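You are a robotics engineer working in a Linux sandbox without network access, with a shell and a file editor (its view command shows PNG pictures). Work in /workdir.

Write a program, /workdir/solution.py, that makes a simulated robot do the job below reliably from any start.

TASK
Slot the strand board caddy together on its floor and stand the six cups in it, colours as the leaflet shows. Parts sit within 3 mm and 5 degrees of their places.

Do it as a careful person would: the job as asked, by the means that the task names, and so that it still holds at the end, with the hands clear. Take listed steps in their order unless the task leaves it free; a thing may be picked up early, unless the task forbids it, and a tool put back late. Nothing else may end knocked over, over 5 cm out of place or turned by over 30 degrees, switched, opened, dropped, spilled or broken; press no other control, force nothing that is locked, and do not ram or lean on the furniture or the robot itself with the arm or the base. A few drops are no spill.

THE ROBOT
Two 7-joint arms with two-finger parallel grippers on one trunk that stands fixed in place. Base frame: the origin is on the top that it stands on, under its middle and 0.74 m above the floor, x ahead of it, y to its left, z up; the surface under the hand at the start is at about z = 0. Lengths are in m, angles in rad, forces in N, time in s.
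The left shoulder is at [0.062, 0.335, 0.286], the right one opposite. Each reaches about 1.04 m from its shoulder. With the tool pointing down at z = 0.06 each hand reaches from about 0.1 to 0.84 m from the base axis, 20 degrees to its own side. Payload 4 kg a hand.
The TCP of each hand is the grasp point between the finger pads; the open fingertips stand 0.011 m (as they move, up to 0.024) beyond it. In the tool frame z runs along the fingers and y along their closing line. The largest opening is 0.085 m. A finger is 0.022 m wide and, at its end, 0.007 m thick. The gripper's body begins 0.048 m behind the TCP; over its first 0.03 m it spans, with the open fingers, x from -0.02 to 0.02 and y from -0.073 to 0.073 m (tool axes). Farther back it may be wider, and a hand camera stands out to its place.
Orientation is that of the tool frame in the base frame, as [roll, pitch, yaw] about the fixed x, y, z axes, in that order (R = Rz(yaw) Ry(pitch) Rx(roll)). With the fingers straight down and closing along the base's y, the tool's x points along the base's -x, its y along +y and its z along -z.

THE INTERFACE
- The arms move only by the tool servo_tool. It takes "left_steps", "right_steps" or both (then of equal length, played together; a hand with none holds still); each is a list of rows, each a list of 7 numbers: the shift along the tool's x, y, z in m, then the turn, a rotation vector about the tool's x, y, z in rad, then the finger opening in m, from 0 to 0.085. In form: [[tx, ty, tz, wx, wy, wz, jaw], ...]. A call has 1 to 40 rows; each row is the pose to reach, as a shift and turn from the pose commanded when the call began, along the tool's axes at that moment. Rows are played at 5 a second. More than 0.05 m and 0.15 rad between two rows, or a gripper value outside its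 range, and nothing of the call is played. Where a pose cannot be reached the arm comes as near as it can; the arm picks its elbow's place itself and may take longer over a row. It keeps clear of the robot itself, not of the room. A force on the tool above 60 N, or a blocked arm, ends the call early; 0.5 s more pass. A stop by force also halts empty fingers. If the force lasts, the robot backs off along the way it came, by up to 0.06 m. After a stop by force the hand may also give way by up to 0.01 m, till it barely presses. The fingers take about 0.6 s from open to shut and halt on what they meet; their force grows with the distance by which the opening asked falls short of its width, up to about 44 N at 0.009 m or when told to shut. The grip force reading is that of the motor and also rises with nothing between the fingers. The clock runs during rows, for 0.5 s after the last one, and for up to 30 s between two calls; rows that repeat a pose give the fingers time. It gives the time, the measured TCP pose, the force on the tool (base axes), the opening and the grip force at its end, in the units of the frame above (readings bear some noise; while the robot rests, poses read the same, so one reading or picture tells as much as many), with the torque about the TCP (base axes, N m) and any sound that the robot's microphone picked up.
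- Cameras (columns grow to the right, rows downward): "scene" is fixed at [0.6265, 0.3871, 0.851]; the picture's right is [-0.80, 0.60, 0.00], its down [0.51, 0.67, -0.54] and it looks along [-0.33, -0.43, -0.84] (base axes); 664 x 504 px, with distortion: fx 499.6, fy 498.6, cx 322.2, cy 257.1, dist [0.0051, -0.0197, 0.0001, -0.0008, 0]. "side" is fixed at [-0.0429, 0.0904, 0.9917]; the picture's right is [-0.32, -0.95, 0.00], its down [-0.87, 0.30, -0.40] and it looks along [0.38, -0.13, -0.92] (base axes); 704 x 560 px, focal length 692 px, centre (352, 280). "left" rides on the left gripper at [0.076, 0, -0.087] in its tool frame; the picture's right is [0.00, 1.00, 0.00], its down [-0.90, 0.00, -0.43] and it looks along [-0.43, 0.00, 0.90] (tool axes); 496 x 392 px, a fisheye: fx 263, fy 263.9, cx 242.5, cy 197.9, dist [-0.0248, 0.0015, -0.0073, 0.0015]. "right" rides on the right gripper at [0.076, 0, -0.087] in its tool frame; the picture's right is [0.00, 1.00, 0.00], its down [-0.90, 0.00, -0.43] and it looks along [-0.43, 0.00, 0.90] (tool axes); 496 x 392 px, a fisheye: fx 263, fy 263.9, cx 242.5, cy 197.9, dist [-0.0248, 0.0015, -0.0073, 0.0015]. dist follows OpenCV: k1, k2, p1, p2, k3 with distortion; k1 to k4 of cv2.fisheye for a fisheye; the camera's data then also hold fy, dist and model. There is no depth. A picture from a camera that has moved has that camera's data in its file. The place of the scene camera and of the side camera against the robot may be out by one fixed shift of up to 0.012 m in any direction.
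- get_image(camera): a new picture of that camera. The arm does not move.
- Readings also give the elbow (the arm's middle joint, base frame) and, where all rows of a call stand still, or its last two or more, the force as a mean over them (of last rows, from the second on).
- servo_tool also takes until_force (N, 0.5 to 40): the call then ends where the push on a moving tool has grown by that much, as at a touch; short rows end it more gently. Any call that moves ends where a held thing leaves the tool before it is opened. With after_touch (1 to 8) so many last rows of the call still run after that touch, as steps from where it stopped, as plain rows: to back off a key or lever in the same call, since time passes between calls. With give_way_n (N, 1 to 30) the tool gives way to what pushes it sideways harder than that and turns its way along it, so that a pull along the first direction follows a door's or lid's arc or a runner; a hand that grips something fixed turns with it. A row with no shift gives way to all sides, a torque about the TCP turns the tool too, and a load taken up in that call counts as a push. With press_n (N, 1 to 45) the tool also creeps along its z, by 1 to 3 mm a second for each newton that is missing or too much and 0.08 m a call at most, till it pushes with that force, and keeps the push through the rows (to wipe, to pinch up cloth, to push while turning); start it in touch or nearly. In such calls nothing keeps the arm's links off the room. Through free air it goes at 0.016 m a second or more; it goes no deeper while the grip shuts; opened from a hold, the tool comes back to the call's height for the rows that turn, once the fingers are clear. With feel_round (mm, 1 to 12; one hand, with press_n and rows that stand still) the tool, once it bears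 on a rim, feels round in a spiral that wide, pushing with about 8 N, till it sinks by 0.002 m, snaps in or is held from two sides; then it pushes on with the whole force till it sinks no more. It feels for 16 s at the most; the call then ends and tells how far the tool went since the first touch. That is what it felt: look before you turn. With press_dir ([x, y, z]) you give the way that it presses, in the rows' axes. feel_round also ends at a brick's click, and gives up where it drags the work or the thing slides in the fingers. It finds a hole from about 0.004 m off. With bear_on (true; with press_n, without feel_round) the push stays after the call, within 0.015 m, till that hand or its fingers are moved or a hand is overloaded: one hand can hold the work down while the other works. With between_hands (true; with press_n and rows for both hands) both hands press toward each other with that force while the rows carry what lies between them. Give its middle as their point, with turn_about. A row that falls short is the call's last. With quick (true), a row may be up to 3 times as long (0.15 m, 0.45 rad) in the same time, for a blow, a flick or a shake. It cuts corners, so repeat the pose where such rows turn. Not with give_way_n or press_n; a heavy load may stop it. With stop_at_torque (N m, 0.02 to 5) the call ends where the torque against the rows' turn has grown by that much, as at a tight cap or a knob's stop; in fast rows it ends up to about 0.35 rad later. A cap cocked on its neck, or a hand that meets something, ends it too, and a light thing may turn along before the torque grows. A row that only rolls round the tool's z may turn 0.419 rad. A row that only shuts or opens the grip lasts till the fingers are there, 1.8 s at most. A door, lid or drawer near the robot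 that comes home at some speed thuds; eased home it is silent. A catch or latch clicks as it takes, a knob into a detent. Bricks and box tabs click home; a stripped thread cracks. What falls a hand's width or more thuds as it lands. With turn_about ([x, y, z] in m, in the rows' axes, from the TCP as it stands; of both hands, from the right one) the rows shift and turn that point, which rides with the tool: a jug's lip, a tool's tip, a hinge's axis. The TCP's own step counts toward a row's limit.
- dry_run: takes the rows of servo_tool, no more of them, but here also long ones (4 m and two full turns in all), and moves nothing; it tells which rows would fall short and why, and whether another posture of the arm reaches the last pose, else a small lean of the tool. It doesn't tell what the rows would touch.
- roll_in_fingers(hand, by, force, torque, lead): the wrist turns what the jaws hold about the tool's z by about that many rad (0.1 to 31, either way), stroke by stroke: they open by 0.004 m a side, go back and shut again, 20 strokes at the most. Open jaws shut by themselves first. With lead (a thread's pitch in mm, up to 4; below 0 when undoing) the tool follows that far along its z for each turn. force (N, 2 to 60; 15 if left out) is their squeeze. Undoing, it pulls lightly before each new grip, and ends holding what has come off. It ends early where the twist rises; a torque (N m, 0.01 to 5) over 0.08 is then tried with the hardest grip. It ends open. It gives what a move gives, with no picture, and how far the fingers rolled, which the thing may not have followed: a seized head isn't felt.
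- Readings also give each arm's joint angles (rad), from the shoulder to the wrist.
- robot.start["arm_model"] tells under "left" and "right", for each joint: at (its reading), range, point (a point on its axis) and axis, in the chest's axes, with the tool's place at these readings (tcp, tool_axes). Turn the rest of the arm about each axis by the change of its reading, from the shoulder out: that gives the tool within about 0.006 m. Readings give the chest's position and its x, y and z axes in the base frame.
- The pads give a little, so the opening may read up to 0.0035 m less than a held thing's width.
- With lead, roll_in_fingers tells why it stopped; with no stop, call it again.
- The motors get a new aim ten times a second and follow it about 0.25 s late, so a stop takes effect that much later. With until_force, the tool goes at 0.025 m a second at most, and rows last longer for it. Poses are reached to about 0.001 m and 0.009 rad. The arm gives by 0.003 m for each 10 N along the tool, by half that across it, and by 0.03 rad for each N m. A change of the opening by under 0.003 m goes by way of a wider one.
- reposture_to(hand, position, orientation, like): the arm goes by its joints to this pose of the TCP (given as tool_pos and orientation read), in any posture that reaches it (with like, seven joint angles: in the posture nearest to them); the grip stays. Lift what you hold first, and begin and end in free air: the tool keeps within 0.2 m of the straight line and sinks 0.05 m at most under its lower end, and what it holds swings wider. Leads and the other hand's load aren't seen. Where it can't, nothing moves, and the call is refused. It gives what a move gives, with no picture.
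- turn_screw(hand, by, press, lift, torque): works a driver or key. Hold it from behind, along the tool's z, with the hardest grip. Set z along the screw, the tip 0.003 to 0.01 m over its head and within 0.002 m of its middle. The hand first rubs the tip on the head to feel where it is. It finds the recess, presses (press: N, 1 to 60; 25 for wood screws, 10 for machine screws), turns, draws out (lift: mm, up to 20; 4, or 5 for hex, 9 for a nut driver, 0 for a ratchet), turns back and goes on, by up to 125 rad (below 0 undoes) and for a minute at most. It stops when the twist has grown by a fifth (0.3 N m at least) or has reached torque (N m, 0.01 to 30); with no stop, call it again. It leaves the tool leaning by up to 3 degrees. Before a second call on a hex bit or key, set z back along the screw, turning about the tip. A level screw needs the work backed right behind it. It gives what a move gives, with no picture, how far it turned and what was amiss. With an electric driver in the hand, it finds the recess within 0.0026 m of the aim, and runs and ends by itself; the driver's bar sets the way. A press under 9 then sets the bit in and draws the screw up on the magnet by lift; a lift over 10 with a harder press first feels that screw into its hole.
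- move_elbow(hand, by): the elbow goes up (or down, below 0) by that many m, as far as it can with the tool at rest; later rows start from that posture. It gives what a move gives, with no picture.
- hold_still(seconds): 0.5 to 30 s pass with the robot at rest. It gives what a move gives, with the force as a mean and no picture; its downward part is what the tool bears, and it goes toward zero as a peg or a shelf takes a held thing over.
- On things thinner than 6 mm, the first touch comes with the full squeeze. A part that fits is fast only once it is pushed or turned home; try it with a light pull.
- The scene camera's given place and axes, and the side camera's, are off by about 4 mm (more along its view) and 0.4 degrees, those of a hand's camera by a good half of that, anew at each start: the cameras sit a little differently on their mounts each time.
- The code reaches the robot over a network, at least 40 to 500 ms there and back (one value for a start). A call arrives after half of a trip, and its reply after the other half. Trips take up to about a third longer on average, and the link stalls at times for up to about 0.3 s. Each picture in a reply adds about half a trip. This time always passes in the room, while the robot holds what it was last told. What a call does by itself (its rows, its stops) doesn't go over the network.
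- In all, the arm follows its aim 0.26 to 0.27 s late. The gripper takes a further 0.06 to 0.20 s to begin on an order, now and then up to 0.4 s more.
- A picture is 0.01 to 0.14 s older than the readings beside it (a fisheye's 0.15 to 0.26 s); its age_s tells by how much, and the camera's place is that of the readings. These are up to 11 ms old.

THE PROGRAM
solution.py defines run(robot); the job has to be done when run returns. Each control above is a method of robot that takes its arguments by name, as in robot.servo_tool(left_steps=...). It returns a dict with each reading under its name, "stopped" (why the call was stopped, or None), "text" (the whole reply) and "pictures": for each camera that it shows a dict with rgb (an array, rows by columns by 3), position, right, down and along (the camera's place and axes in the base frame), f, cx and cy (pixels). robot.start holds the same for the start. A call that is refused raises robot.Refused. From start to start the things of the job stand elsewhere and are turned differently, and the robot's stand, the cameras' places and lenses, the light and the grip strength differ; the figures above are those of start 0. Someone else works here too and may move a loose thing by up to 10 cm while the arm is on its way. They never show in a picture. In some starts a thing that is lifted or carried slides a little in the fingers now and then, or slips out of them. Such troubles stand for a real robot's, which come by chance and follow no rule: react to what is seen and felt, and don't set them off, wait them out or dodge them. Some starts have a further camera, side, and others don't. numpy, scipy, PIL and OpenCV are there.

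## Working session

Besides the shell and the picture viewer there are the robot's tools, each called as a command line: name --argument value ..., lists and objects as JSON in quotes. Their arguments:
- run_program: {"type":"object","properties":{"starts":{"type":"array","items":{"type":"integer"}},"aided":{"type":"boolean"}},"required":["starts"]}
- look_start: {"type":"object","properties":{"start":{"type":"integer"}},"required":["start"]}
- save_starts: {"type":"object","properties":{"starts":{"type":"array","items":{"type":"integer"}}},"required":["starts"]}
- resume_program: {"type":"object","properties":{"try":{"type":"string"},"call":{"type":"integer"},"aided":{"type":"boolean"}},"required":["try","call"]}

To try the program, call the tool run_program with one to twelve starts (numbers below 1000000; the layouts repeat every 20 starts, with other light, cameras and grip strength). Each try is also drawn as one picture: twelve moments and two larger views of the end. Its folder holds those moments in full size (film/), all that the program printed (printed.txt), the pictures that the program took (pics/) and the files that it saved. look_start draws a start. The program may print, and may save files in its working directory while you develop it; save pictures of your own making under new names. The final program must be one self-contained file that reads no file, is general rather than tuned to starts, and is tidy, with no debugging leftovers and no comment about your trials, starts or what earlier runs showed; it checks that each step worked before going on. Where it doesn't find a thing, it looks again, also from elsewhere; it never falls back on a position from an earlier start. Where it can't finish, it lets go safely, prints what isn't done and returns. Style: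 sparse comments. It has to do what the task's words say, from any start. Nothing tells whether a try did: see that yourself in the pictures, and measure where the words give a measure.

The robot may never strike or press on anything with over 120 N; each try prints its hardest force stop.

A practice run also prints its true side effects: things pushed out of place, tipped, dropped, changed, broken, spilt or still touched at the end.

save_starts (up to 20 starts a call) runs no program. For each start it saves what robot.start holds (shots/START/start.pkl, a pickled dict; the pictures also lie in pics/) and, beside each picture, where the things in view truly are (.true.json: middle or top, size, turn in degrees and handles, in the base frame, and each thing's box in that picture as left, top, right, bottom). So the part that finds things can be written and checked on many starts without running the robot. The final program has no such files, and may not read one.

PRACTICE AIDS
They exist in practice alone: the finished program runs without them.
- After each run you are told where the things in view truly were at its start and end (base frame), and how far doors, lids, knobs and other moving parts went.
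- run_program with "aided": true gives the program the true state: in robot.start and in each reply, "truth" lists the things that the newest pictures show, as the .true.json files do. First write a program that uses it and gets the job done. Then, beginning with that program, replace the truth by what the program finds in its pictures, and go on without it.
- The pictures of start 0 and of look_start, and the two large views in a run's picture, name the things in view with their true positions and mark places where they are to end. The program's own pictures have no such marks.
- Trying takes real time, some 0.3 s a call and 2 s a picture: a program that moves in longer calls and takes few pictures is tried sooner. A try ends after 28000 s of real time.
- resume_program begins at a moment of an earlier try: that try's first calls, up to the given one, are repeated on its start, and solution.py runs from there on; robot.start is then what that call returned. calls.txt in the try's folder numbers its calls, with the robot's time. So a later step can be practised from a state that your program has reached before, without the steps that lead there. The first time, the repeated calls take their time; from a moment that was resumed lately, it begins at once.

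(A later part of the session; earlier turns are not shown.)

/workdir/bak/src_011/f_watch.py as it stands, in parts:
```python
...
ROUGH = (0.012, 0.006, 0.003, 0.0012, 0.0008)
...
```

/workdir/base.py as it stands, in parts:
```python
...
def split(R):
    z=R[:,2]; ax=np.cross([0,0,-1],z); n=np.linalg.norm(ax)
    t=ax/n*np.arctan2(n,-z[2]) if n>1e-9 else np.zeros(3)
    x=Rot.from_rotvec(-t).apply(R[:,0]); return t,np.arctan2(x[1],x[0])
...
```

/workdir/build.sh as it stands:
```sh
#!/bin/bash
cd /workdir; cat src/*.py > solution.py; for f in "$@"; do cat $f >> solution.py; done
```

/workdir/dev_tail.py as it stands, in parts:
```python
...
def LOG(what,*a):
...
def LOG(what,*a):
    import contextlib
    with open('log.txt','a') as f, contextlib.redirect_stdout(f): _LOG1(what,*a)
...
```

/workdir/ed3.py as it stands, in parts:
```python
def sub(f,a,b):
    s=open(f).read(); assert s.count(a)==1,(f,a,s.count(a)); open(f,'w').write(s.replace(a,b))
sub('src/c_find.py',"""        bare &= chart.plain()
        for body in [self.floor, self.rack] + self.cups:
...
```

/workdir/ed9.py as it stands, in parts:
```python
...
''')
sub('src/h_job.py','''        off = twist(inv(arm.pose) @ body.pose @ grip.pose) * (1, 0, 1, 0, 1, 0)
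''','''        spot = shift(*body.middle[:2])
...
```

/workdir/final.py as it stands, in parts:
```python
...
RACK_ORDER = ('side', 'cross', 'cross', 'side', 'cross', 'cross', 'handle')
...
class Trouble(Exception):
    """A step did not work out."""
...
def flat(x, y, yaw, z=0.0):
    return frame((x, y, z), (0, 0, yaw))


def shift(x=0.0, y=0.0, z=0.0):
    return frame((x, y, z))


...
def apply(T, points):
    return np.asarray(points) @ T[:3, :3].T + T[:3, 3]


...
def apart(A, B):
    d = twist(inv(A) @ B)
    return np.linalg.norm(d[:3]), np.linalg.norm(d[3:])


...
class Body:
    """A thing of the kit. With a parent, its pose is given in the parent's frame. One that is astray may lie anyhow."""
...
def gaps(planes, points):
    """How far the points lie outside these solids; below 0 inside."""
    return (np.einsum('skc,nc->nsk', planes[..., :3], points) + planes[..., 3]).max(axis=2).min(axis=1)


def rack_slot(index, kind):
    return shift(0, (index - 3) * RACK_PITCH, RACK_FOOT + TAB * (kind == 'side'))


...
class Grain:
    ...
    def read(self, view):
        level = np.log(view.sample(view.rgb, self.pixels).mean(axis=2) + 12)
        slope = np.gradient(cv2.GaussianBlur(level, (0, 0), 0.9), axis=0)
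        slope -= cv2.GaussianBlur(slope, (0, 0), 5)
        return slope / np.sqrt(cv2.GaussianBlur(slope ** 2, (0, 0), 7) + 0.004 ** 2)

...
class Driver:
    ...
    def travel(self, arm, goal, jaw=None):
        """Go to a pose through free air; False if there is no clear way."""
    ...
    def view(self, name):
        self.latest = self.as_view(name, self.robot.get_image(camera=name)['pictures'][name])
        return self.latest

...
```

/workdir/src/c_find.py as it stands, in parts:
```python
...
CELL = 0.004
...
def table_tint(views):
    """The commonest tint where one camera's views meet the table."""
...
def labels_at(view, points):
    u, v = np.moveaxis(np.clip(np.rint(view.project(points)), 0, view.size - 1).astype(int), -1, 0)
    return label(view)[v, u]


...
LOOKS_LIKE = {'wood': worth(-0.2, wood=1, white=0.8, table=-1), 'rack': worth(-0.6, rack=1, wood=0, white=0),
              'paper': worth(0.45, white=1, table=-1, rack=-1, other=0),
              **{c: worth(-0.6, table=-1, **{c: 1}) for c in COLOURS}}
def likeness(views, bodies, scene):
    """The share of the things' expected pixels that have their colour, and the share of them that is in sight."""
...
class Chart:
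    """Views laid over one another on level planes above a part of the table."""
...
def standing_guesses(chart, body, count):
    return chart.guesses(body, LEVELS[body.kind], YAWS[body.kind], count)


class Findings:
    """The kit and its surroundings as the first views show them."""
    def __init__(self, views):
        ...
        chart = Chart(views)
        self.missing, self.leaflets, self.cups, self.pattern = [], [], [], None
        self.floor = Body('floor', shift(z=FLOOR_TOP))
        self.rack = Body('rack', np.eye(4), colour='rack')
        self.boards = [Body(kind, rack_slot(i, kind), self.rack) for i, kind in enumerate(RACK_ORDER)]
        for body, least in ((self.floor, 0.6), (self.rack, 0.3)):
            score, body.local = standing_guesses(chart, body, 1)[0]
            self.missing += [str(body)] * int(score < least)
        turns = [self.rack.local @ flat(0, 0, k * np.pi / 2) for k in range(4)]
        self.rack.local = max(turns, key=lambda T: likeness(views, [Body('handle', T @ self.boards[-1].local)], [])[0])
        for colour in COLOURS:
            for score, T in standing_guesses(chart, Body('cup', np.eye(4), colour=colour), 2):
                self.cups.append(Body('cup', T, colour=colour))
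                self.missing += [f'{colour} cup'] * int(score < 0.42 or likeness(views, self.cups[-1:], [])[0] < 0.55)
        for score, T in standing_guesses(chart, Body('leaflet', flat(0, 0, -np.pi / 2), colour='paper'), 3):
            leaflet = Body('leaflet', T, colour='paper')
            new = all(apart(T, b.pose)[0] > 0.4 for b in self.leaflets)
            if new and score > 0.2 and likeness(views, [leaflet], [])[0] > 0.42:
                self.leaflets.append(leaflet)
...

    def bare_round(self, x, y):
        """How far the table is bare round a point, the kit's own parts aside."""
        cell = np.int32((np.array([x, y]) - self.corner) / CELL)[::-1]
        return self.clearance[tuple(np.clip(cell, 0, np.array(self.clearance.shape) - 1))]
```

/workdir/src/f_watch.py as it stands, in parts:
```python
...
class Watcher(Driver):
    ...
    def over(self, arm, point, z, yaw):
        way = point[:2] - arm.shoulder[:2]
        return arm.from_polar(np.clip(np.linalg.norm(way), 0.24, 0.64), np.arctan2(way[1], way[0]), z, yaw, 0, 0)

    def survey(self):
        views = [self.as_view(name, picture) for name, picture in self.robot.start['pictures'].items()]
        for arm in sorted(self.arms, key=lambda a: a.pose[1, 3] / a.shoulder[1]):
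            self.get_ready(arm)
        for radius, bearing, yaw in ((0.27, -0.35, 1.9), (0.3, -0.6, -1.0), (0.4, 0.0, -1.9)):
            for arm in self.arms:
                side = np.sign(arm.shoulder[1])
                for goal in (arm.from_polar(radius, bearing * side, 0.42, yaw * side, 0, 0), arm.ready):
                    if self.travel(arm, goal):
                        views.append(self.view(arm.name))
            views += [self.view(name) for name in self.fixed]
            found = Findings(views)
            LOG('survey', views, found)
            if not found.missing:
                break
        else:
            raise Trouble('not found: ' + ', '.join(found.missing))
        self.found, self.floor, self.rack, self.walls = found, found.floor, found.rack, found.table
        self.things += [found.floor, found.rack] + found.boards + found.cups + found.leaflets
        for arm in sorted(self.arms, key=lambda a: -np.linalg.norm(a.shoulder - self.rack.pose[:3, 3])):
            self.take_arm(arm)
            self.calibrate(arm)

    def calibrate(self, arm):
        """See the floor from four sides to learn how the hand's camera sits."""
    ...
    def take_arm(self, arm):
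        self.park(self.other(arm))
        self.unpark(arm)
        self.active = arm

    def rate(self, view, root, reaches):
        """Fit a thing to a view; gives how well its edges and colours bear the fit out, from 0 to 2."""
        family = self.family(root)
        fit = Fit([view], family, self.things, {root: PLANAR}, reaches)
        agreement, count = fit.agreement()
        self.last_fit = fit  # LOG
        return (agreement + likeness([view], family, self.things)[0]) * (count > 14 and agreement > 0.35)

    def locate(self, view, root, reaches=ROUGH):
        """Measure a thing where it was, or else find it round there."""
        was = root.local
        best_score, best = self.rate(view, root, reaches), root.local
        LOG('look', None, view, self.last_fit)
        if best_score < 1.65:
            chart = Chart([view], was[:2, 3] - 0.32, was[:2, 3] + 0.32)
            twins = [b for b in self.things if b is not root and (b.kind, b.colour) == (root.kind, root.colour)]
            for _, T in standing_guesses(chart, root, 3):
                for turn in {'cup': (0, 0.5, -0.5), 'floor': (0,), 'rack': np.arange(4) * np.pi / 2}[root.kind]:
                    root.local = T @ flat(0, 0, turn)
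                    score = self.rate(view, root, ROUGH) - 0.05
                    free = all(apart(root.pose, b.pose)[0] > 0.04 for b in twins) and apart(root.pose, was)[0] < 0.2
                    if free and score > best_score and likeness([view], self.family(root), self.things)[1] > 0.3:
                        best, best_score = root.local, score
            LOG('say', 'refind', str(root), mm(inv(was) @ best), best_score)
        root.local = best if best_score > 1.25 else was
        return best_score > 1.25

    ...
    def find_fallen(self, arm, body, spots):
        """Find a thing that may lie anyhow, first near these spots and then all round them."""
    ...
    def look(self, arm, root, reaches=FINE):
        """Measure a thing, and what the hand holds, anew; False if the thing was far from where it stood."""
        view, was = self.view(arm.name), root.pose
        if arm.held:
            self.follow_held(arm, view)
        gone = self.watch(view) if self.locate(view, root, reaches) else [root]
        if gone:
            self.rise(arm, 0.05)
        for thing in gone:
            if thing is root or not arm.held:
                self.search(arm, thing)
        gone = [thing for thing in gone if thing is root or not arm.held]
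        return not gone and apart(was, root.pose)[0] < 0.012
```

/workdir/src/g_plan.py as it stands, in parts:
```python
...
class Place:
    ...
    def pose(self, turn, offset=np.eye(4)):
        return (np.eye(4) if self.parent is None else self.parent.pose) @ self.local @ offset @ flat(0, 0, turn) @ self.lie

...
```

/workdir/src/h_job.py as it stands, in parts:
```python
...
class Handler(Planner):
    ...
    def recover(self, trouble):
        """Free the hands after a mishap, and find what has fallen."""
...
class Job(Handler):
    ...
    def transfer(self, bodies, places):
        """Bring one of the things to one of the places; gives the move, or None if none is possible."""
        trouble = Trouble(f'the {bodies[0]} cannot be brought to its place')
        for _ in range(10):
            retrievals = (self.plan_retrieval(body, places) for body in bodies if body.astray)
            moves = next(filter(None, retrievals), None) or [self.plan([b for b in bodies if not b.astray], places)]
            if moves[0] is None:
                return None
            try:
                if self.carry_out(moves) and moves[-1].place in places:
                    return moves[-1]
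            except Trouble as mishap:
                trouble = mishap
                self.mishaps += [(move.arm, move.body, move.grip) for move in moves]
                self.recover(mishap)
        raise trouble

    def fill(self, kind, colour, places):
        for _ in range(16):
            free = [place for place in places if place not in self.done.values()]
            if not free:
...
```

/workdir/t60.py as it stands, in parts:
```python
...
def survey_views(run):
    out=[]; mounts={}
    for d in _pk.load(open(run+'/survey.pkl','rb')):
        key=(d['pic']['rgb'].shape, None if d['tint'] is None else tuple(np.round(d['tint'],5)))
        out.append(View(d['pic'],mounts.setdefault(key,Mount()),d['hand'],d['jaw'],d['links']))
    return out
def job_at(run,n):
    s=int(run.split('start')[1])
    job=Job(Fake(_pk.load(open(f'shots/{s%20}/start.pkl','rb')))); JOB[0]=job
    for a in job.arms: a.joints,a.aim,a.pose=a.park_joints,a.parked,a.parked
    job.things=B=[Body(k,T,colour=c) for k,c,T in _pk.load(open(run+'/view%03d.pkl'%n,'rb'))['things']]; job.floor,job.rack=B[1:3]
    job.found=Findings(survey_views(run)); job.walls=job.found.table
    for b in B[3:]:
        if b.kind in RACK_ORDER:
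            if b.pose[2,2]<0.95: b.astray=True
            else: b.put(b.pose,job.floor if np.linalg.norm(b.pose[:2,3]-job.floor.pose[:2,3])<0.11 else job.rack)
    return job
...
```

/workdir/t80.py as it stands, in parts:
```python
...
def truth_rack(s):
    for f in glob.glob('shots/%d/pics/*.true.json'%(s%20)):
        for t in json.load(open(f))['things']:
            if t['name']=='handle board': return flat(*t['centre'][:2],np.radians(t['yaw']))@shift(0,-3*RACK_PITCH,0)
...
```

```bash
cd /workdir && cat > ed12.py <<'E'
exec(open('ed3.py').read().split("sub('src")[0])
sub('src/c_find.py',"""        turns = [self.rack.local @ flat(0, 0, k * np.pi / 2) for k in range(4)]
        self.rack.local = max(turns, key=lambda T: likeness(views, [Body('handle', T @ self.boards[-1].local)], [])[0])
""","")
sub('src/c_find.py',"""    def bare_round(self, x, y):
""","""    def face_rack(self, views):
        \"\"\"Turn the rack so that the handle's arch is where the views show it; gives how clearly they do.\"\"\"
        handle, start, scores = self.boards[-1], self.rack.local, np.zeros((4, 7))
        arch = np.array(list(itertools.product(np.arange(-0.08, 0.081, 0.004), [0], np.arange(0.07, 0.12, 0.004))))
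        arch = arch[gaps(handle.shape.planes, arch) < -0.002]
        for turn, step in np.ndindex(scores.shape):
            points = apply(start @ flat(0, 0, turn * np.pi / 2) @ shift(0, CELL * (step - 3)) @ handle.local, arch)
            labels = np.array([labels_at(view, points) for view in views])
            scores[turn, step] = LOOKS_LIKE['wood'][labels].sum() / (np.count_nonzero(labels) + 50)
        scores = scores.max(axis=1)
        self.rack.local = start @ flat(0, 0, scores.argmax() * np.pi / 2)
        return np.diff(np.sort(scores))[-1]

    def bare_round(self, x, y):
""")
sub('src/f_watch.py',"""        for arm in sorted(self.arms, key=lambda a: -np.linalg.norm(a.shoulder - self.rack.pose[:3, 3])):
            self.take_arm(arm)
            self.calibrate(arm)
""","""        far, near = sorted(self.arms, key=lambda a: -np.linalg.norm(a.shoulder - self.rack.middle))
        self.face_rack(near, views)
        for arm in (far, near):
            self.take_arm(arm)
            self.calibrate(arm)

    def face_rack(self, arm, views):
        \"\"\"Look at the rack from above till it is clear at which end the handle board stands.\"\"\"
        for z, yaw in itertools.product((0.32, 0.26), (1.7, -1.7, 0)):
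            if self.found.face_rack(views) > 0.55:
                return
            if self.travel(arm, self.over(arm, self.rack.middle, z, yaw)):
                views.append(self.view(arm.name))
                LOG('keep', views[-1], 'NOTE rack end %.2f %.2f' % (self.found.face_rack(views[:-1]), self.found.face_rack(views)))
        if self.found.face_rack(views) < 0.25:
            raise Trouble('the boards in the rack cannot be told apart')
""")
sub('src/f_watch.py',"""                    score = self.rate(view, root, ROUGH) - 0.05
""","""                    score = self.rate(view, root, ROUGH) - 0.05 - 0.1 * (root is self.rack and apart(root.pose, was)[1] > 1)
""")
sub('src/f_watch.py',"""        return not gone and apart(was, root.pose)[0] < 0.012
""","""        moved = np.linalg.norm(apply(root.pose, root.shape.corners) - apply(was, root.shape.corners), axis=1)
        return not gone and moved.max() < 0.015
""")
sub('src/h_job.py',"""        trouble = Trouble(f'the {bodies[0]} cannot be brought to its place')
""","""        trouble, missed = Trouble(f'the {bodies[0]} cannot be brought to its place'), []
""")
sub('src/h_job.py',"""                self.recover(mishap)
        raise trouble
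""","""                self.recover(mishap)
            missed.append(body := moves[0].body)
            if body.parent is self.rack and missed.count(body) == 4:
                self.find_fallen(self.active, body, [body.middle])
        raise trouble
""")
E
python ed12.py && ./build.sh dev_tail.py && sed -i 's/job.found=Findings(survey_views(run)); /job.found=Findings(survey_views(run)); /' t60.py && cat > t82.py <<'E'
import sys,glob,json,time
exec(open('t80.py').read().split('runs=sorted')[0])
runs=sorted(glob.glob('runs/*/survey.pkl'))[::-1]
runs=runs[int(sys.argv[1])::2]
for f in runs:
    run=f.rsplit('/',1)[0]; s=int(run.split('start')[1].split('_')[0])
    views=survey_views(run)
    for mount in {v.mount for v in views}: mount.tint=table_tint([v for v in views if v.mount is mount])
    tr=truth_rack(s)
    chart=Chart(views,tr[:2,3]-0.3,tr[:2,3]+0.3)
    F=Findings.__new__(Findings); F.rack=rack=Body('rack',np.eye(4),colour='rack'); F.boards=[Body(k,rack_slot(i,k),rack) for i,k in enumerate(RACK_ORDER)]
    sc,rack.local=standing_guesses(chart,rack,1)[0]
    m=F.face_rack(views)
    print(run[5:],'%.2f %.2f'%(m,apart(rack.local,tr)[1]),flush=True)
E
export OMP_NUM_THREADS=1; (timeout 500 python t82.py 0 > /tmp/a0.txt 2>&1 &  timeout 500 python t82.py 1 > /tmp/a1.txt 2>&1; wait); cat /tmp/a?.txt | sort -k2 -n | head -14; cat /tmp/a?.txt | sort -k3 -n | tail -3; cat src/g_plan.py
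```

```text
031_start234 0.12 0.01
020_start34 0.25 0.01
032_start248 0.37 0.01
033_start262 0.44 0.00
046_start319 0.48 0.01
027_start74 0.49 0.03
028_start74 0.49 0.03
029_start74 0.49 0.03
033_start263 0.54 0.01
019_start29 0.55 0.01
015_start1 0.56 0.00
047_start332 0.56 0.01
020_start36 0.57 0.02
027_start36 0.57 0.02
047_start339 0.64 0.03
028_start205 0.70 0.04
020_start32 0.69 0.05


# ---------------------------------------------------------------- grips and places

LIFT, SHUT = 0.075, 0.001


class Grip:
    """A tool pose in a thing's frame, with the opening to come with and the width between the pads."""

    def __init__(self, pad, inset, jaw, width, cost, drop=0.0):
        self.pose = pad @ shift(z=inset - tip_reach(width))
        self.jaw, self.width, self.cost, self.drop = jaw, width, cost, drop


def board_grips(kind):
    top, depths = {'side': (WALL, (0.035, 0.028)), 'cross': (WALL, (0.024,)), 'handle': (0.12, (0.036, 0.024))}[kind]
    for depth, flip, lean in itertools.product(depths, (0, np.pi), (0, 0.17, -0.17, 0.35, -0.35, 0.52, -0.52)):
        height = top - depth + 0.012 * np.cos(lean) + 0.011 * abs(np.sin(lean))
        yield Grip(pointing_down((0, 0, height), flip, lean), 0.012, 0.022, THICK, 6 * lean ** 2 + 60 * (depths[0] - depth))


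def cup_grips():
    slope = CUP_HALF * (1 - CUP_TAPER) / CUP_TOP
    for drop, quarter, lean in itertools.product((0.007, 0), range(4), (0, 0.2, -0.2, 0.45, -0.45, 0.7, -0.7)):
        turn, cost = flat(0, 0, quarter * np.pi / 2), 10 * lean ** 2 + (drop == 0)
        height = CUP_TOP - 0.0142 - drop + 0.007 * np.cos(lean) + 0.011 * abs(np.sin(lean))
        yield Grip(turn @ pointing_down((0, 0, height), 0, lean), 0.007, 0.066, 2 * CUP_HALF, cost, drop)
        wall = turn @ frame((0, CUP_HALF - 0.001 - slope * drop, height), (-slope, 0, 0))
        for flip in (0, np.pi):
            yield Grip(wall @ pointing_down((0, 0, 0), flip, lean), 0.007, 0.014, 0.0028, 0.7 + cost, drop)


def rough_board_grips(kind):
    """Across the board's width from either face, and across its thickness from all round."""
    spans = {'side': [(0.063, -TAB, WALL), (0.015, 0, WALL), (0.106, 0, WALL)],
             'cross': [(0.047, 0, WALL), (0.018, 0, WALL), (0.074, 0, WALL)],
             'handle': [(0.025, 0.1, 0.12), (0.014, 0, 0.074), (0.103, 0, WALL)]}[kind]
    for (x, low, high), end, face, flip, lean in itertools.product(spans, (-1, 1), (-1, 1), (0, np.pi), (0, 0.3, -0.3)):
        spot = frame((end * x, 0, (low + high) / 2), (face * np.pi / 2, 0, 0))
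        pad = spot @ pointing_down((0, 0, 0.011 * abs(np.sin(lean))), flip, lean)
        for inset, cost in ((0.009, 0), (0.002, 0.5)):
            yield Grip(pad, inset, min(0.085, high - low + 0.011), high - low, 150 * x ** 2 + 12 * lean ** 2 + cost)
    shape = SHAPES[kind]
    patch = np.array(list(itertools.product(np.arange(-0.01, 0.011, 0.004), [0], np.arange(-0.026, 0, 0.004))))
    deep = itertools.product(np.arange(0, 6.2, np.pi / 8), np.arange(-0.09, 0.1, 0.03), [20])
    for lean, offset, covered in [*deep, *itertools.product((0, np.pi), (-0.018, 0.018), [15])]:
        for depth in np.arange(-0.12, 0.04, 0.003):
            tip = pointing_down(shape.middle, 0, lean) @ shift(offset, 0, depth)
            if (gaps(shape.planes, apply(tip, patch)) < 0.0005).sum() >= covered:
                cost = 0.5 + 150 * (offset ** 2 + depth ** 2) + (covered < 20)
                yield from (Grip(tip @ flat(0, 0, flip), 0, 0.019, THICK, cost) for flip in (0, np.pi))
                break


def leg_grips():
    """On a cross board's outer leg, with one fingertip in the notch beside it."""
    for end, face, flip, lean in itertools.product((-1, 1), (0, np.pi), (-1, 1), (0, 0.4, 0.55, 0.7)):
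        corner = flat(0, 0, face) @ frame((end * 0.07475, THICK / 2, WALL / 2), (np.pi / 2 + lean, 0, 0))
        yield Grip(corner @ flat(0, -0.0125, flip * np.pi / 2), 0.0065 + 0.002 * lean, 0.0163, 0.0135, 2.5 + lean)


def rough_cup_grips():
    """Across the cup from all round, and from its rim to its bottom."""
    for quarter, lean, inset in itertools.product(range(4), np.arange(0, 6.2, np.pi / 12), (0.003, -0.008)):
        yield Grip(pointing_down((0, 0, CUP_TOP / 2), quarter * np.pi / 2, lean), inset, 0.064, 0.0492, 1 + (inset < 0))
    for flip, lean in itertools.product((-1, 1), np.arange(0, 6.2, np.pi / 12)):
        yield Grip(frame((0, 0, CUP_TOP / 2), (flip * np.pi / 2, 0, 0)) @ frame(turn=(0, lean, 0)), -0.009, 0.075, CUP_TOP, 3)


def keeping_off(kind, grips):
    """Those grips in which the hand's body and camera keep off the thing."""
    return [g for g in grips if gaps(gripper(g.width)[0][:5], apply(inv(g.pose), SHAPES[kind].skin)).min() > 0.012]


GRIPS = {kind: keeping_off(kind, cup_grips() if kind == 'cup' else board_grips(kind))
         for kind in ('side', 'cross', 'handle', 'cup')}


@functools.cache
def rough_grips(kind):
    """Grips that will do to pick up a thing that is astray."""
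    grips = rough_cup_grips() if kind == 'cup' else rough_board_grips(kind)
    return keeping_off(kind, [*grips, *leg_grips()] if kind == 'cross' else grips)


class Place:
    """Where a thing is to go, in its parent's frame. At entry above that it may first touch; at rim it must fit."""

    def __init__(self, parent, local, entry=0.0, rim=None, aside=0.0, lie=np.eye(4)):
        self.parent, self.local, self.entry, self.aside, self.lie = parent, local, entry, aside, lie
        self.rim = entry if rim is None else rim

    def pose(self, turn, offset=np.eye(4)):
        return (np.eye(4) if self.parent is None else self.parent.pose) @ self.local @ offset @ flat(0, 0, turn) @ self.lie

    def hover(self, turn):
        return self.pose(turn, shift(0, self.aside, self.entry + 0.03))


def lying(kind, roll):
    """The pose of a thing that rests at the origin, rolled about its x."""
    shape = SHAPES[kind]
    T = frame(turn=(roll, 0, 0)) @ shift(*-shape.middle)
    return raised(T, -apply(T, shape.corners)[:, 2].min())


class Move:
    def __init__(self, arm, body, grip, place, turn):
        self.arm, self.body, self.grip, self.place, self.turn = arm, body, grip, place, turn
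        self.drop = grip.drop if place.entry else 0.0

    def short_of_grip(self, distance):
        pick = self.body.pose @ self.grip.pose
        return pick @ shift(z=-distance) if self.body.astray else raised(pick, distance)

    def poses(self):
        """Above the thing, on it, above its place and in its place."""
        put = raised(self.place.pose(self.turn) @ self.grip.pose, self.drop)
        return self.short_of_grip(LIFT), self.short_of_grip(0), self.place.hover(self.turn) @ self.grip.pose, put

    def cost(self, which=(0, 1, 2, 3)):
        poses, total = self.poses(), self.grip.cost
        for i in which:
            total += self.arm.strain(poses[i]) / 2 if np.isfinite(total) else 0
        return total


class Planner(Watcher):
    """Chooses arm, grip and way."""

    def __init__(self, robot):
        super().__init__(robot)
        self.mishaps, self.nudges, self.known, self.origins, self.floor_shift = [], [], {}, {}, None

    def rooms(self, arm, body, joints=None, hands=()):
        """The room with the thing and without it; the other arm is parked unless its joints are given."""
        other = self.other(arm)
        links = other.capsules(other.park_joints) if joints is None else other.capsules(joints)[:4]
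        return [Room([b for b in self.things if b is not without] + list(hands), links, self.walls, True)
                for without in (None, body)]

    def lift_off(self, move, room, pick):
        """The way up with the thing in hand; a loose one may be drawn away from what overhangs it."""
        load = apply(move.body.pose, move.body.shape.skin[::2]) + (0, 0, 0.01)
        slants = [(0, 0)] + [(0.012, 0), (-0.012, 0), (0, 0.012), (0, -0.012)] * (move.body.parent is None)
        heights = (0.003, 0.03, 0.06)
        if move.body.astray and move.body.parent is None:
            load, heights = np.vstack([load, apply(pick, gripper(move.grip.width)[1]) + (0, 0, 0.01)]), heights + (0.09,)
            slants += [(0.03 * np.cos(a), 0.03 * np.sin(a)) for a in np.arange(8) * np.pi / 4]

        def gap(slant):
            return min(0.005, *(room.gap(load + (*slant, z), 0.01) for z in heights))
        bend = shift(*max(slants, key=gap), 0.015) @ pick
        clear = raised(bend, 0.015)
        return straight(pick, bend, 0.006) + straight(bend, clear, 0.01) + straight(clear, raised(bend, LIFT - 0.015))

    def descent(self, arm, upper, lower, jaw, room, free):
        """The joints above a pose that the empty hand can get down to, or None."""
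        key = arm, room, jaw, tuple(lower.round(4).ravel())
            start = arm.ready_joints, arm.ready
            if arm is self.active and room.clear(arm, q := arm.elbow_up(arm.joints), arm.aim, jaw, -0.002):
                start = q, arm.aim
            way = free.hand_clear(arm, lower, jaw, 0.002) and room.route(arm, *start, upper, jaw)
            clear = way and free.trace(arm, way[1], straight(upper, lower), jaw, 0.002) is not None
            self.known[key] = way[1] if clear else None

    def reaches(self, move, room, free):
        above, pick = move.poses()[:2]
        if free.hand_clear(move.arm, pick, move.grip.width, 0.001):
            return self.descent(move.arm, above, pick, move.grip.jaw, room, free)
        return None

    def feasible(self, move, room, free, onward=None):
        """The joints at the end of the move, or None if it cannot be made."""
        arm, jaw, onward = move.arm, move.grip.jaw, onward or free
        _, pick, hover, put = move.poses()
        if not (free.hand_clear(arm, pick, jaw, 0.002) and onward.hand_clear(arm, put, jaw, 0.002)):
            return None
        if self.descent(arm, hover, put, jaw, onward, onward) is None or (q := self.reaches(move, room, free)) is None:
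            return None
        lifted = self.lift_off(move, onward, pick)[-1]
        q = onward.trace(arm, q, [lifted], jaw, 0.002)
        load = apply(inv(move.grip.pose), move.body.shape.skin)
        way = None if q is None else onward.route(arm, arm.elbow_up(q), lifted, hover, jaw, load)
        return way and onward.trace(arm, way[1], straight(hover, put), jaw, 0.002)

    def unobstructed(self, body, place):
        strays = [placed_planes(b.shape.planes, b.pose) for b in self.things if b.astray and b is not body]
        return all(gaps(planes, apply(place.pose(0, shift(z=z)), body.shape.skin)).min() > 0.002
                   for planes in strays for z in (0, 0.02, 0.04))

    def plan(self, bodies, places, grips=None, turns=None):
        """The easiest move of one of these things to one of these places, or None."""
        options, rooms, self.known = [], {}, {}
        places = [place for place in places if all(self.unobstructed(body, place) for body in bodies)]
        for arm, body in itertools.product(self.arms, bodies):
            rooms[arm, body] = self.rooms(arm, body)
            for grip in grips or GRIPS[body.kind]:
                moves = [Move(arm, body, grip, place, turn) for place in places for turn in turns or body.turns]
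                in_reach = moves and np.isfinite(moves[0].cost((0, 1)))
                if in_reach and rooms[arm, body][1].hand_clear(arm, moves[0].poses()[1], grip.jaw, 0.002):
                    for move in moves:
                        yaws = [arm.polar(T)[3] for T in move.poses()[1::2]]
                        extra = 0.5 * (arm is not self.active) + 3 * self.mishaps.count((arm, body, grip))
                        options.append((move.cost() + extra + 0.05 * abs(yaws[0] - yaws[1]), move))
        options = sorted((option for option in options if np.isfinite(option[0])), key=lambda option: option[0])
        return next((m for _, m in options if self.feasible(m, *rooms[m.arm, m.body]) is not None), None)

    def way_in(self, arm, body, grips, places, room):
        """The easiest move with one of these grips whose end the arm can get to, or None."""
        moves = [Move(arm, body, grip, place, turn) for grip in grips for place in places for turn in body.turns]
        costs = [places.index(move.place) + move.cost((2, 3)) for move in moves]
        moves = [moves[i] for i in np.argsort(costs) if np.isfinite(costs[i])]
        return next((m for m in moves if self.descent(arm, *m.poses()[2:], m.grip.jaw, room, room) is not None), None)

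    def hand_over_options(self, giver, body, places):
        taker, (room, free) = self.other(giver), self.rooms(giver, body)
        spots = ((0.38, 0, 0.24), (0.3, 0, 0.3), (0.46, 0, 0.32), (0.38, 0.1, 0.3), (0.38, -0.1, 0.3))
        air = [Place(None, flat(x, y, yaw, z), lie=frame(turn=(roll, 0, 0)) @ shift(*-body.shape.middle))
               for x, y, z in spots for yaw in np.arange(12) * np.pi / 6 for roll in np.arange(-2, 3) * np.pi / 4]
        onward = self.rooms(taker, body)[1]
        seconds = [(move, move.cost((2, 3)) + np.array([taker.strain(spot.pose(0) @ grip.pose) for spot in air]))
                   for grip in GRIPS[body.kind] if (move := self.way_in(taker, body, [grip], places, onward))]
        firsts, count = [Move(giver, body, grip, air[0], 0) for grip in rough_grips(body.kind)], 0
        for first in sorted(firsts, key=lambda move: move.cost((0, 1))):
            grip, cost = first.grip, first.cost((0, 1)) + 3 * self.mishaps.count((giver, body, first.grip))
            if count == 10 or not np.isfinite(cost):
                return
            if not free.hand_clear(giver, first.poses()[1], grip.jaw, 0.002):
                continue
            mates = [second for second in seconds if hands_apart(grip, second[0].grip)]
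            if mates and self.reaches(first, room, free) is not None:
                count += 1
                strains = np.array([giver.strain(spot.pose(0) @ grip.pose) for spot in air])
                costs = cost + strains + [mate[1] for mate in mates]
                for i, j in zip(*np.unravel_index(np.argsort(costs, axis=None)[:12], costs.shape)):
                    moves = Move(giver, body, grip, air[j], 0), mates[i][0]
                    yield costs[i, j] + 5 * self.before_leaflet(*moves), *moves, (room, free), onward

    def before_leaflet(self, first, second):
        """The share of a board that the taking hand would see against a leaflet, where its edges do not show."""
        held = first.place.pose(0)
        eye = (held @ second.grip.pose @ shift(z=-LIFT) @ second.arm.camera)[:3, 3]
        rays = eye + unit(apply(held, first.body.shape.skin[::40]) - eye)[:, None] * np.arange(0.1, 0.7, 0.03)[:, None]
        leaflets = [b for b in self.things if b.kind == 'leaflet']
        return np.mean([any(distance_to(leaflet, ray).min() < 0 for leaflet in leaflets) for ray in rays])

    def plan_hand_over(self, body, places):
        """One arm's move into the air and the other's from there, or None."""
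        self.known, was = {}, body.local
        options = [o for giver in self.arms for o in self.hand_over_options(giver, body, places) if np.isfinite(o[0])]
        for _, first, second, rooms, onward in sorted(options, key=lambda option: option[0]):
            joints = self.feasible(first, *rooms)
            if joints is not None:
                body.local, active, self.active = first.place.pose(0), self.active, None
                hand = hand_body(body.local @ first.grip.pose, first.grip.width)
                works = self.feasible(second, *self.rooms(second.arm, body, joints, [hand]), onward) is not None
                body.local, self.active = was, active
                if works:
                    return first, second
        return None

    def table_places(self, body, roll=0.0, count=10):
        """Bare places on the table, those first that both arms reach best."""
        room, lie = Room([b for b in self.things if b is not body], [], self.walls), lying(body.kind, roll)
        size = {'cup': 0.065, 'handle': 0.08}.get(body.kind, 0.045)
        half = 0 if body.kind == 'cup' else body.shape.corners[:, 0].max() - 0.02
        line = np.unique([(x, 0, 0.012) for x in np.linspace(-half, half, 5)], axis=0)
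        rings = [(r * np.cos(a), r * np.sin(a), 0) for r in (0.02, size / 2, size) for a in np.arange(0, 6.2, 0.3)]
        patch, turns, spots = (line[:, None] + rings).reshape(-1, 3), range(4 if half else 1), []
        for x, y, turn in itertools.product(np.arange(0.09, 0.66, 0.03), np.arange(-0.51, 0.6, 0.03), turns):
            T = flat(x, y, heading(self.floor.pose) + turn * np.pi / 4)
            if all(self.found.bare_round(*p[:2]) > size for p in apply(T, line)):
                if room.gap(apply(T, patch), 0.02) > 0.008 and room.robot_gap(apply(T, patch), []) > 0.03:
                    spots.append((max(abs(np.hypot(*(arm.shoulder[:2] - (x, y))) - 0.42) for arm in self.arms), T))
        spread = []
        for _, T in sorted(spots, key=lambda spot: spot[0]):
            if all(apart(T, other)[0] > 0.055 for other in spread):
                spread.append(T)
        return [Place(None, T, lie=lie) for T in spread[:count]]

    def stations(self, body):
        """Where a thing can be stood for a while."""
        if body.kind == 'cup':
            return self.table_places(body)
        taken = [round(b.local[1, 3] / RACK_PITCH) + 3 for b in self.things if b.parent is self.rack]
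        return [Place(self.rack, rack_slot(i, body.kind), RACK_TOP - RACK_FOOT) for i, made_for in enumerate(RACK_ORDER)
                if i not in taken and (made_for == 'cross') == (body.kind == 'cross')]

    def plan_retrieval(self, body, places):
        """The moves that take a thing that is astray to its place, or at least to where it lies better; or None."""
        for goals in (places, self.stations(body)):
            if move := self.plan([body], goals):
                return [move]
        if body.kind == 'cup':
            return self.plan_righting(body)
        return self.plan_hand_over(body, places + self.stations(body)) or self.plan_clearing(body)

    def plan_clearing(self, body):
        """Stand a board on the bare table, or else lay it there."""
        for roll in (0, np.pi / 2, -np.pi / 2):
            spots = [s for s in self.table_places(body, roll) if np.linalg.norm(s.local[:2, 3] - body.middle[:2]) > 0.05]
            if move := self.plan([body], spots[:5], rough_grips(body.kind)):
                return [move]
        return None

    def plan_righting(self, body):
        """Stand a cup upright, or else lay it where that can be done."""
        grips, was = rough_grips('cup'), body.local
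        if move := self.plan([body], self.table_places(body, 0, 6), grips):
            return [move]
        faces = body.turns if was[2, 2] < -0.5 else [0]
        for spot, turn, face in itertools.product(self.table_places(body, np.pi / 2, 6), body.turns, faces):
            body.local = start = was @ flat(0, 0, face)
            if move := self.plan([body], [spot], grips, [turn]):
                body.local = spot.pose(turn)
                if self.plan([body], self.table_places(body, 0, 3), grips):
                    body.local = start
                    return [move]
        body.local = was
        return None

    def push_cost(self, body, way, rooms):
        """A push is good if it opens grips, or else if it makes a thing steeper against what it leans on."""
        if self.found.bare_round(*(body.middle + way)[:2]) < min(0.04, self.found.bare_round(*body.middle[:2])):
            return np.inf
        tried = [unit(way) @ earlier for thing, earlier in self.nudges if thing is body]
        cost, skin = sum(2 * abs(along) - along for along in tried) + 20 * np.linalg.norm(way), body.shape.skin
        if min(rooms[self.active][1].gap(apply(shift(*way * f) @ body.pose, skin), 0.01) for f in (0.3, 0.6, 1)) < -0.003:
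            upper = apply(body.pose, skin) - body.middle
            return cost + 2 - 300 * unit(way) @ upper[upper[:, 2] > 0].mean(axis=0)
        tools = [(shift(*way) @ body.pose @ grip.pose, grip.jaw) for grip in rough_grips(body.kind)]
        return cost - np.log1p(sum(arm.strain(T) < 2 and free.hand_clear(arm, T, jaw, 0.003)
                                   for arm, (_, free) in rooms.items() for T, jaw in tools))

    def pushes(self, body, track, length, free):
        """Starts and ends for the shut fingers to push a thing along a track's x, each as low as it can be."""
        planes, hand, way = placed_planes(body.shape.planes, body.pose), gripper(SHUT)[1], track[:3, 0]
        for aside, quarter in itertools.product((0, 0.015, -0.015, 0.05, -0.05), range(4)):
            for z in np.arange(0.003, body.middle[2] + 0.003, 0.002):
                level = track @ pointing_down((0, aside, z + tip_reach(SHUT)), quarter * np.pi / 2)
                tips = apply(level, hand[hand[:, 2] > 0])
                touch = next((x for x in np.arange(-0.15, 0, 0.003) if gaps(planes, tips + x * way).min() < 0.002), None)
                ends = [] if touch is None else [shift(*(touch + x) * way) @ level for x in (-0.008, length)]
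                if ends and all(free.gap(apply(blend(*ends)(f), hand), 0.02) > 0.002 for f in np.linspace(0, 1, 7)):
                    yield ends
                    break

    def plan_push(self, body):
        """The arm, start and end of a push that may bring a thing to where it can be taken, or None."""
        axis, rooms = body.pose[:3, np.abs(body.pose[2, :3]).argmin()], {arm: self.rooms(arm, body) for arm in self.arms}
        tracks = [flat(*body.middle[:2], np.arctan2(axis[1], axis[0]) + quarter * np.pi / 2) for quarter in range(4)]
        options = [(self.push_cost(body, length * T[:3, 0], rooms), T, length) for T in tracks for length in (0.03, 0.055)]
        for _, track, length in sorted((o for o in options if np.isfinite(o[0])), key=lambda option: option[0]):
            ways = [(arm, *ends) for ends in self.pushes(body, track, length, rooms[self.active][1]) for arm in self.arms]
            costs, self.known = [arm.strain(start) + 50 * abs((inv(track) @ start)[1, 3]) for arm, start, _ in ways], {}
            LOG('say', '   push option', track[:2, 0].round(2), length, '%.2f' % _, len(ways))
            for arm, start, end in (ways[i] for i in np.argsort(costs) if np.isfinite(costs[i])):
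                room, free = rooms[arm]
                q = self.descent(arm, raised(start, LIFT), start, SHUT, room, room)
                if q is not None and self.found.bare_round(*start[:2, 3]) > 0.01:
                    if free.trace(arm, q, straight(raised(end, LIFT), end), SHUT, 0.002) is not None:
                        return arm, start, end
        return None


def hands_apart(first, second):
    """Whether two hands can come to and hold one thing with these grips."""
    way = [inv(first.pose) @ second.pose @ shift(z=-d) for d in (0, 0.03, 0.06)]
    return all(gaps(gripper(first.jaw)[0], apply(T, gripper(second.jaw)[1])).min() > 0.012 for T in way)
```

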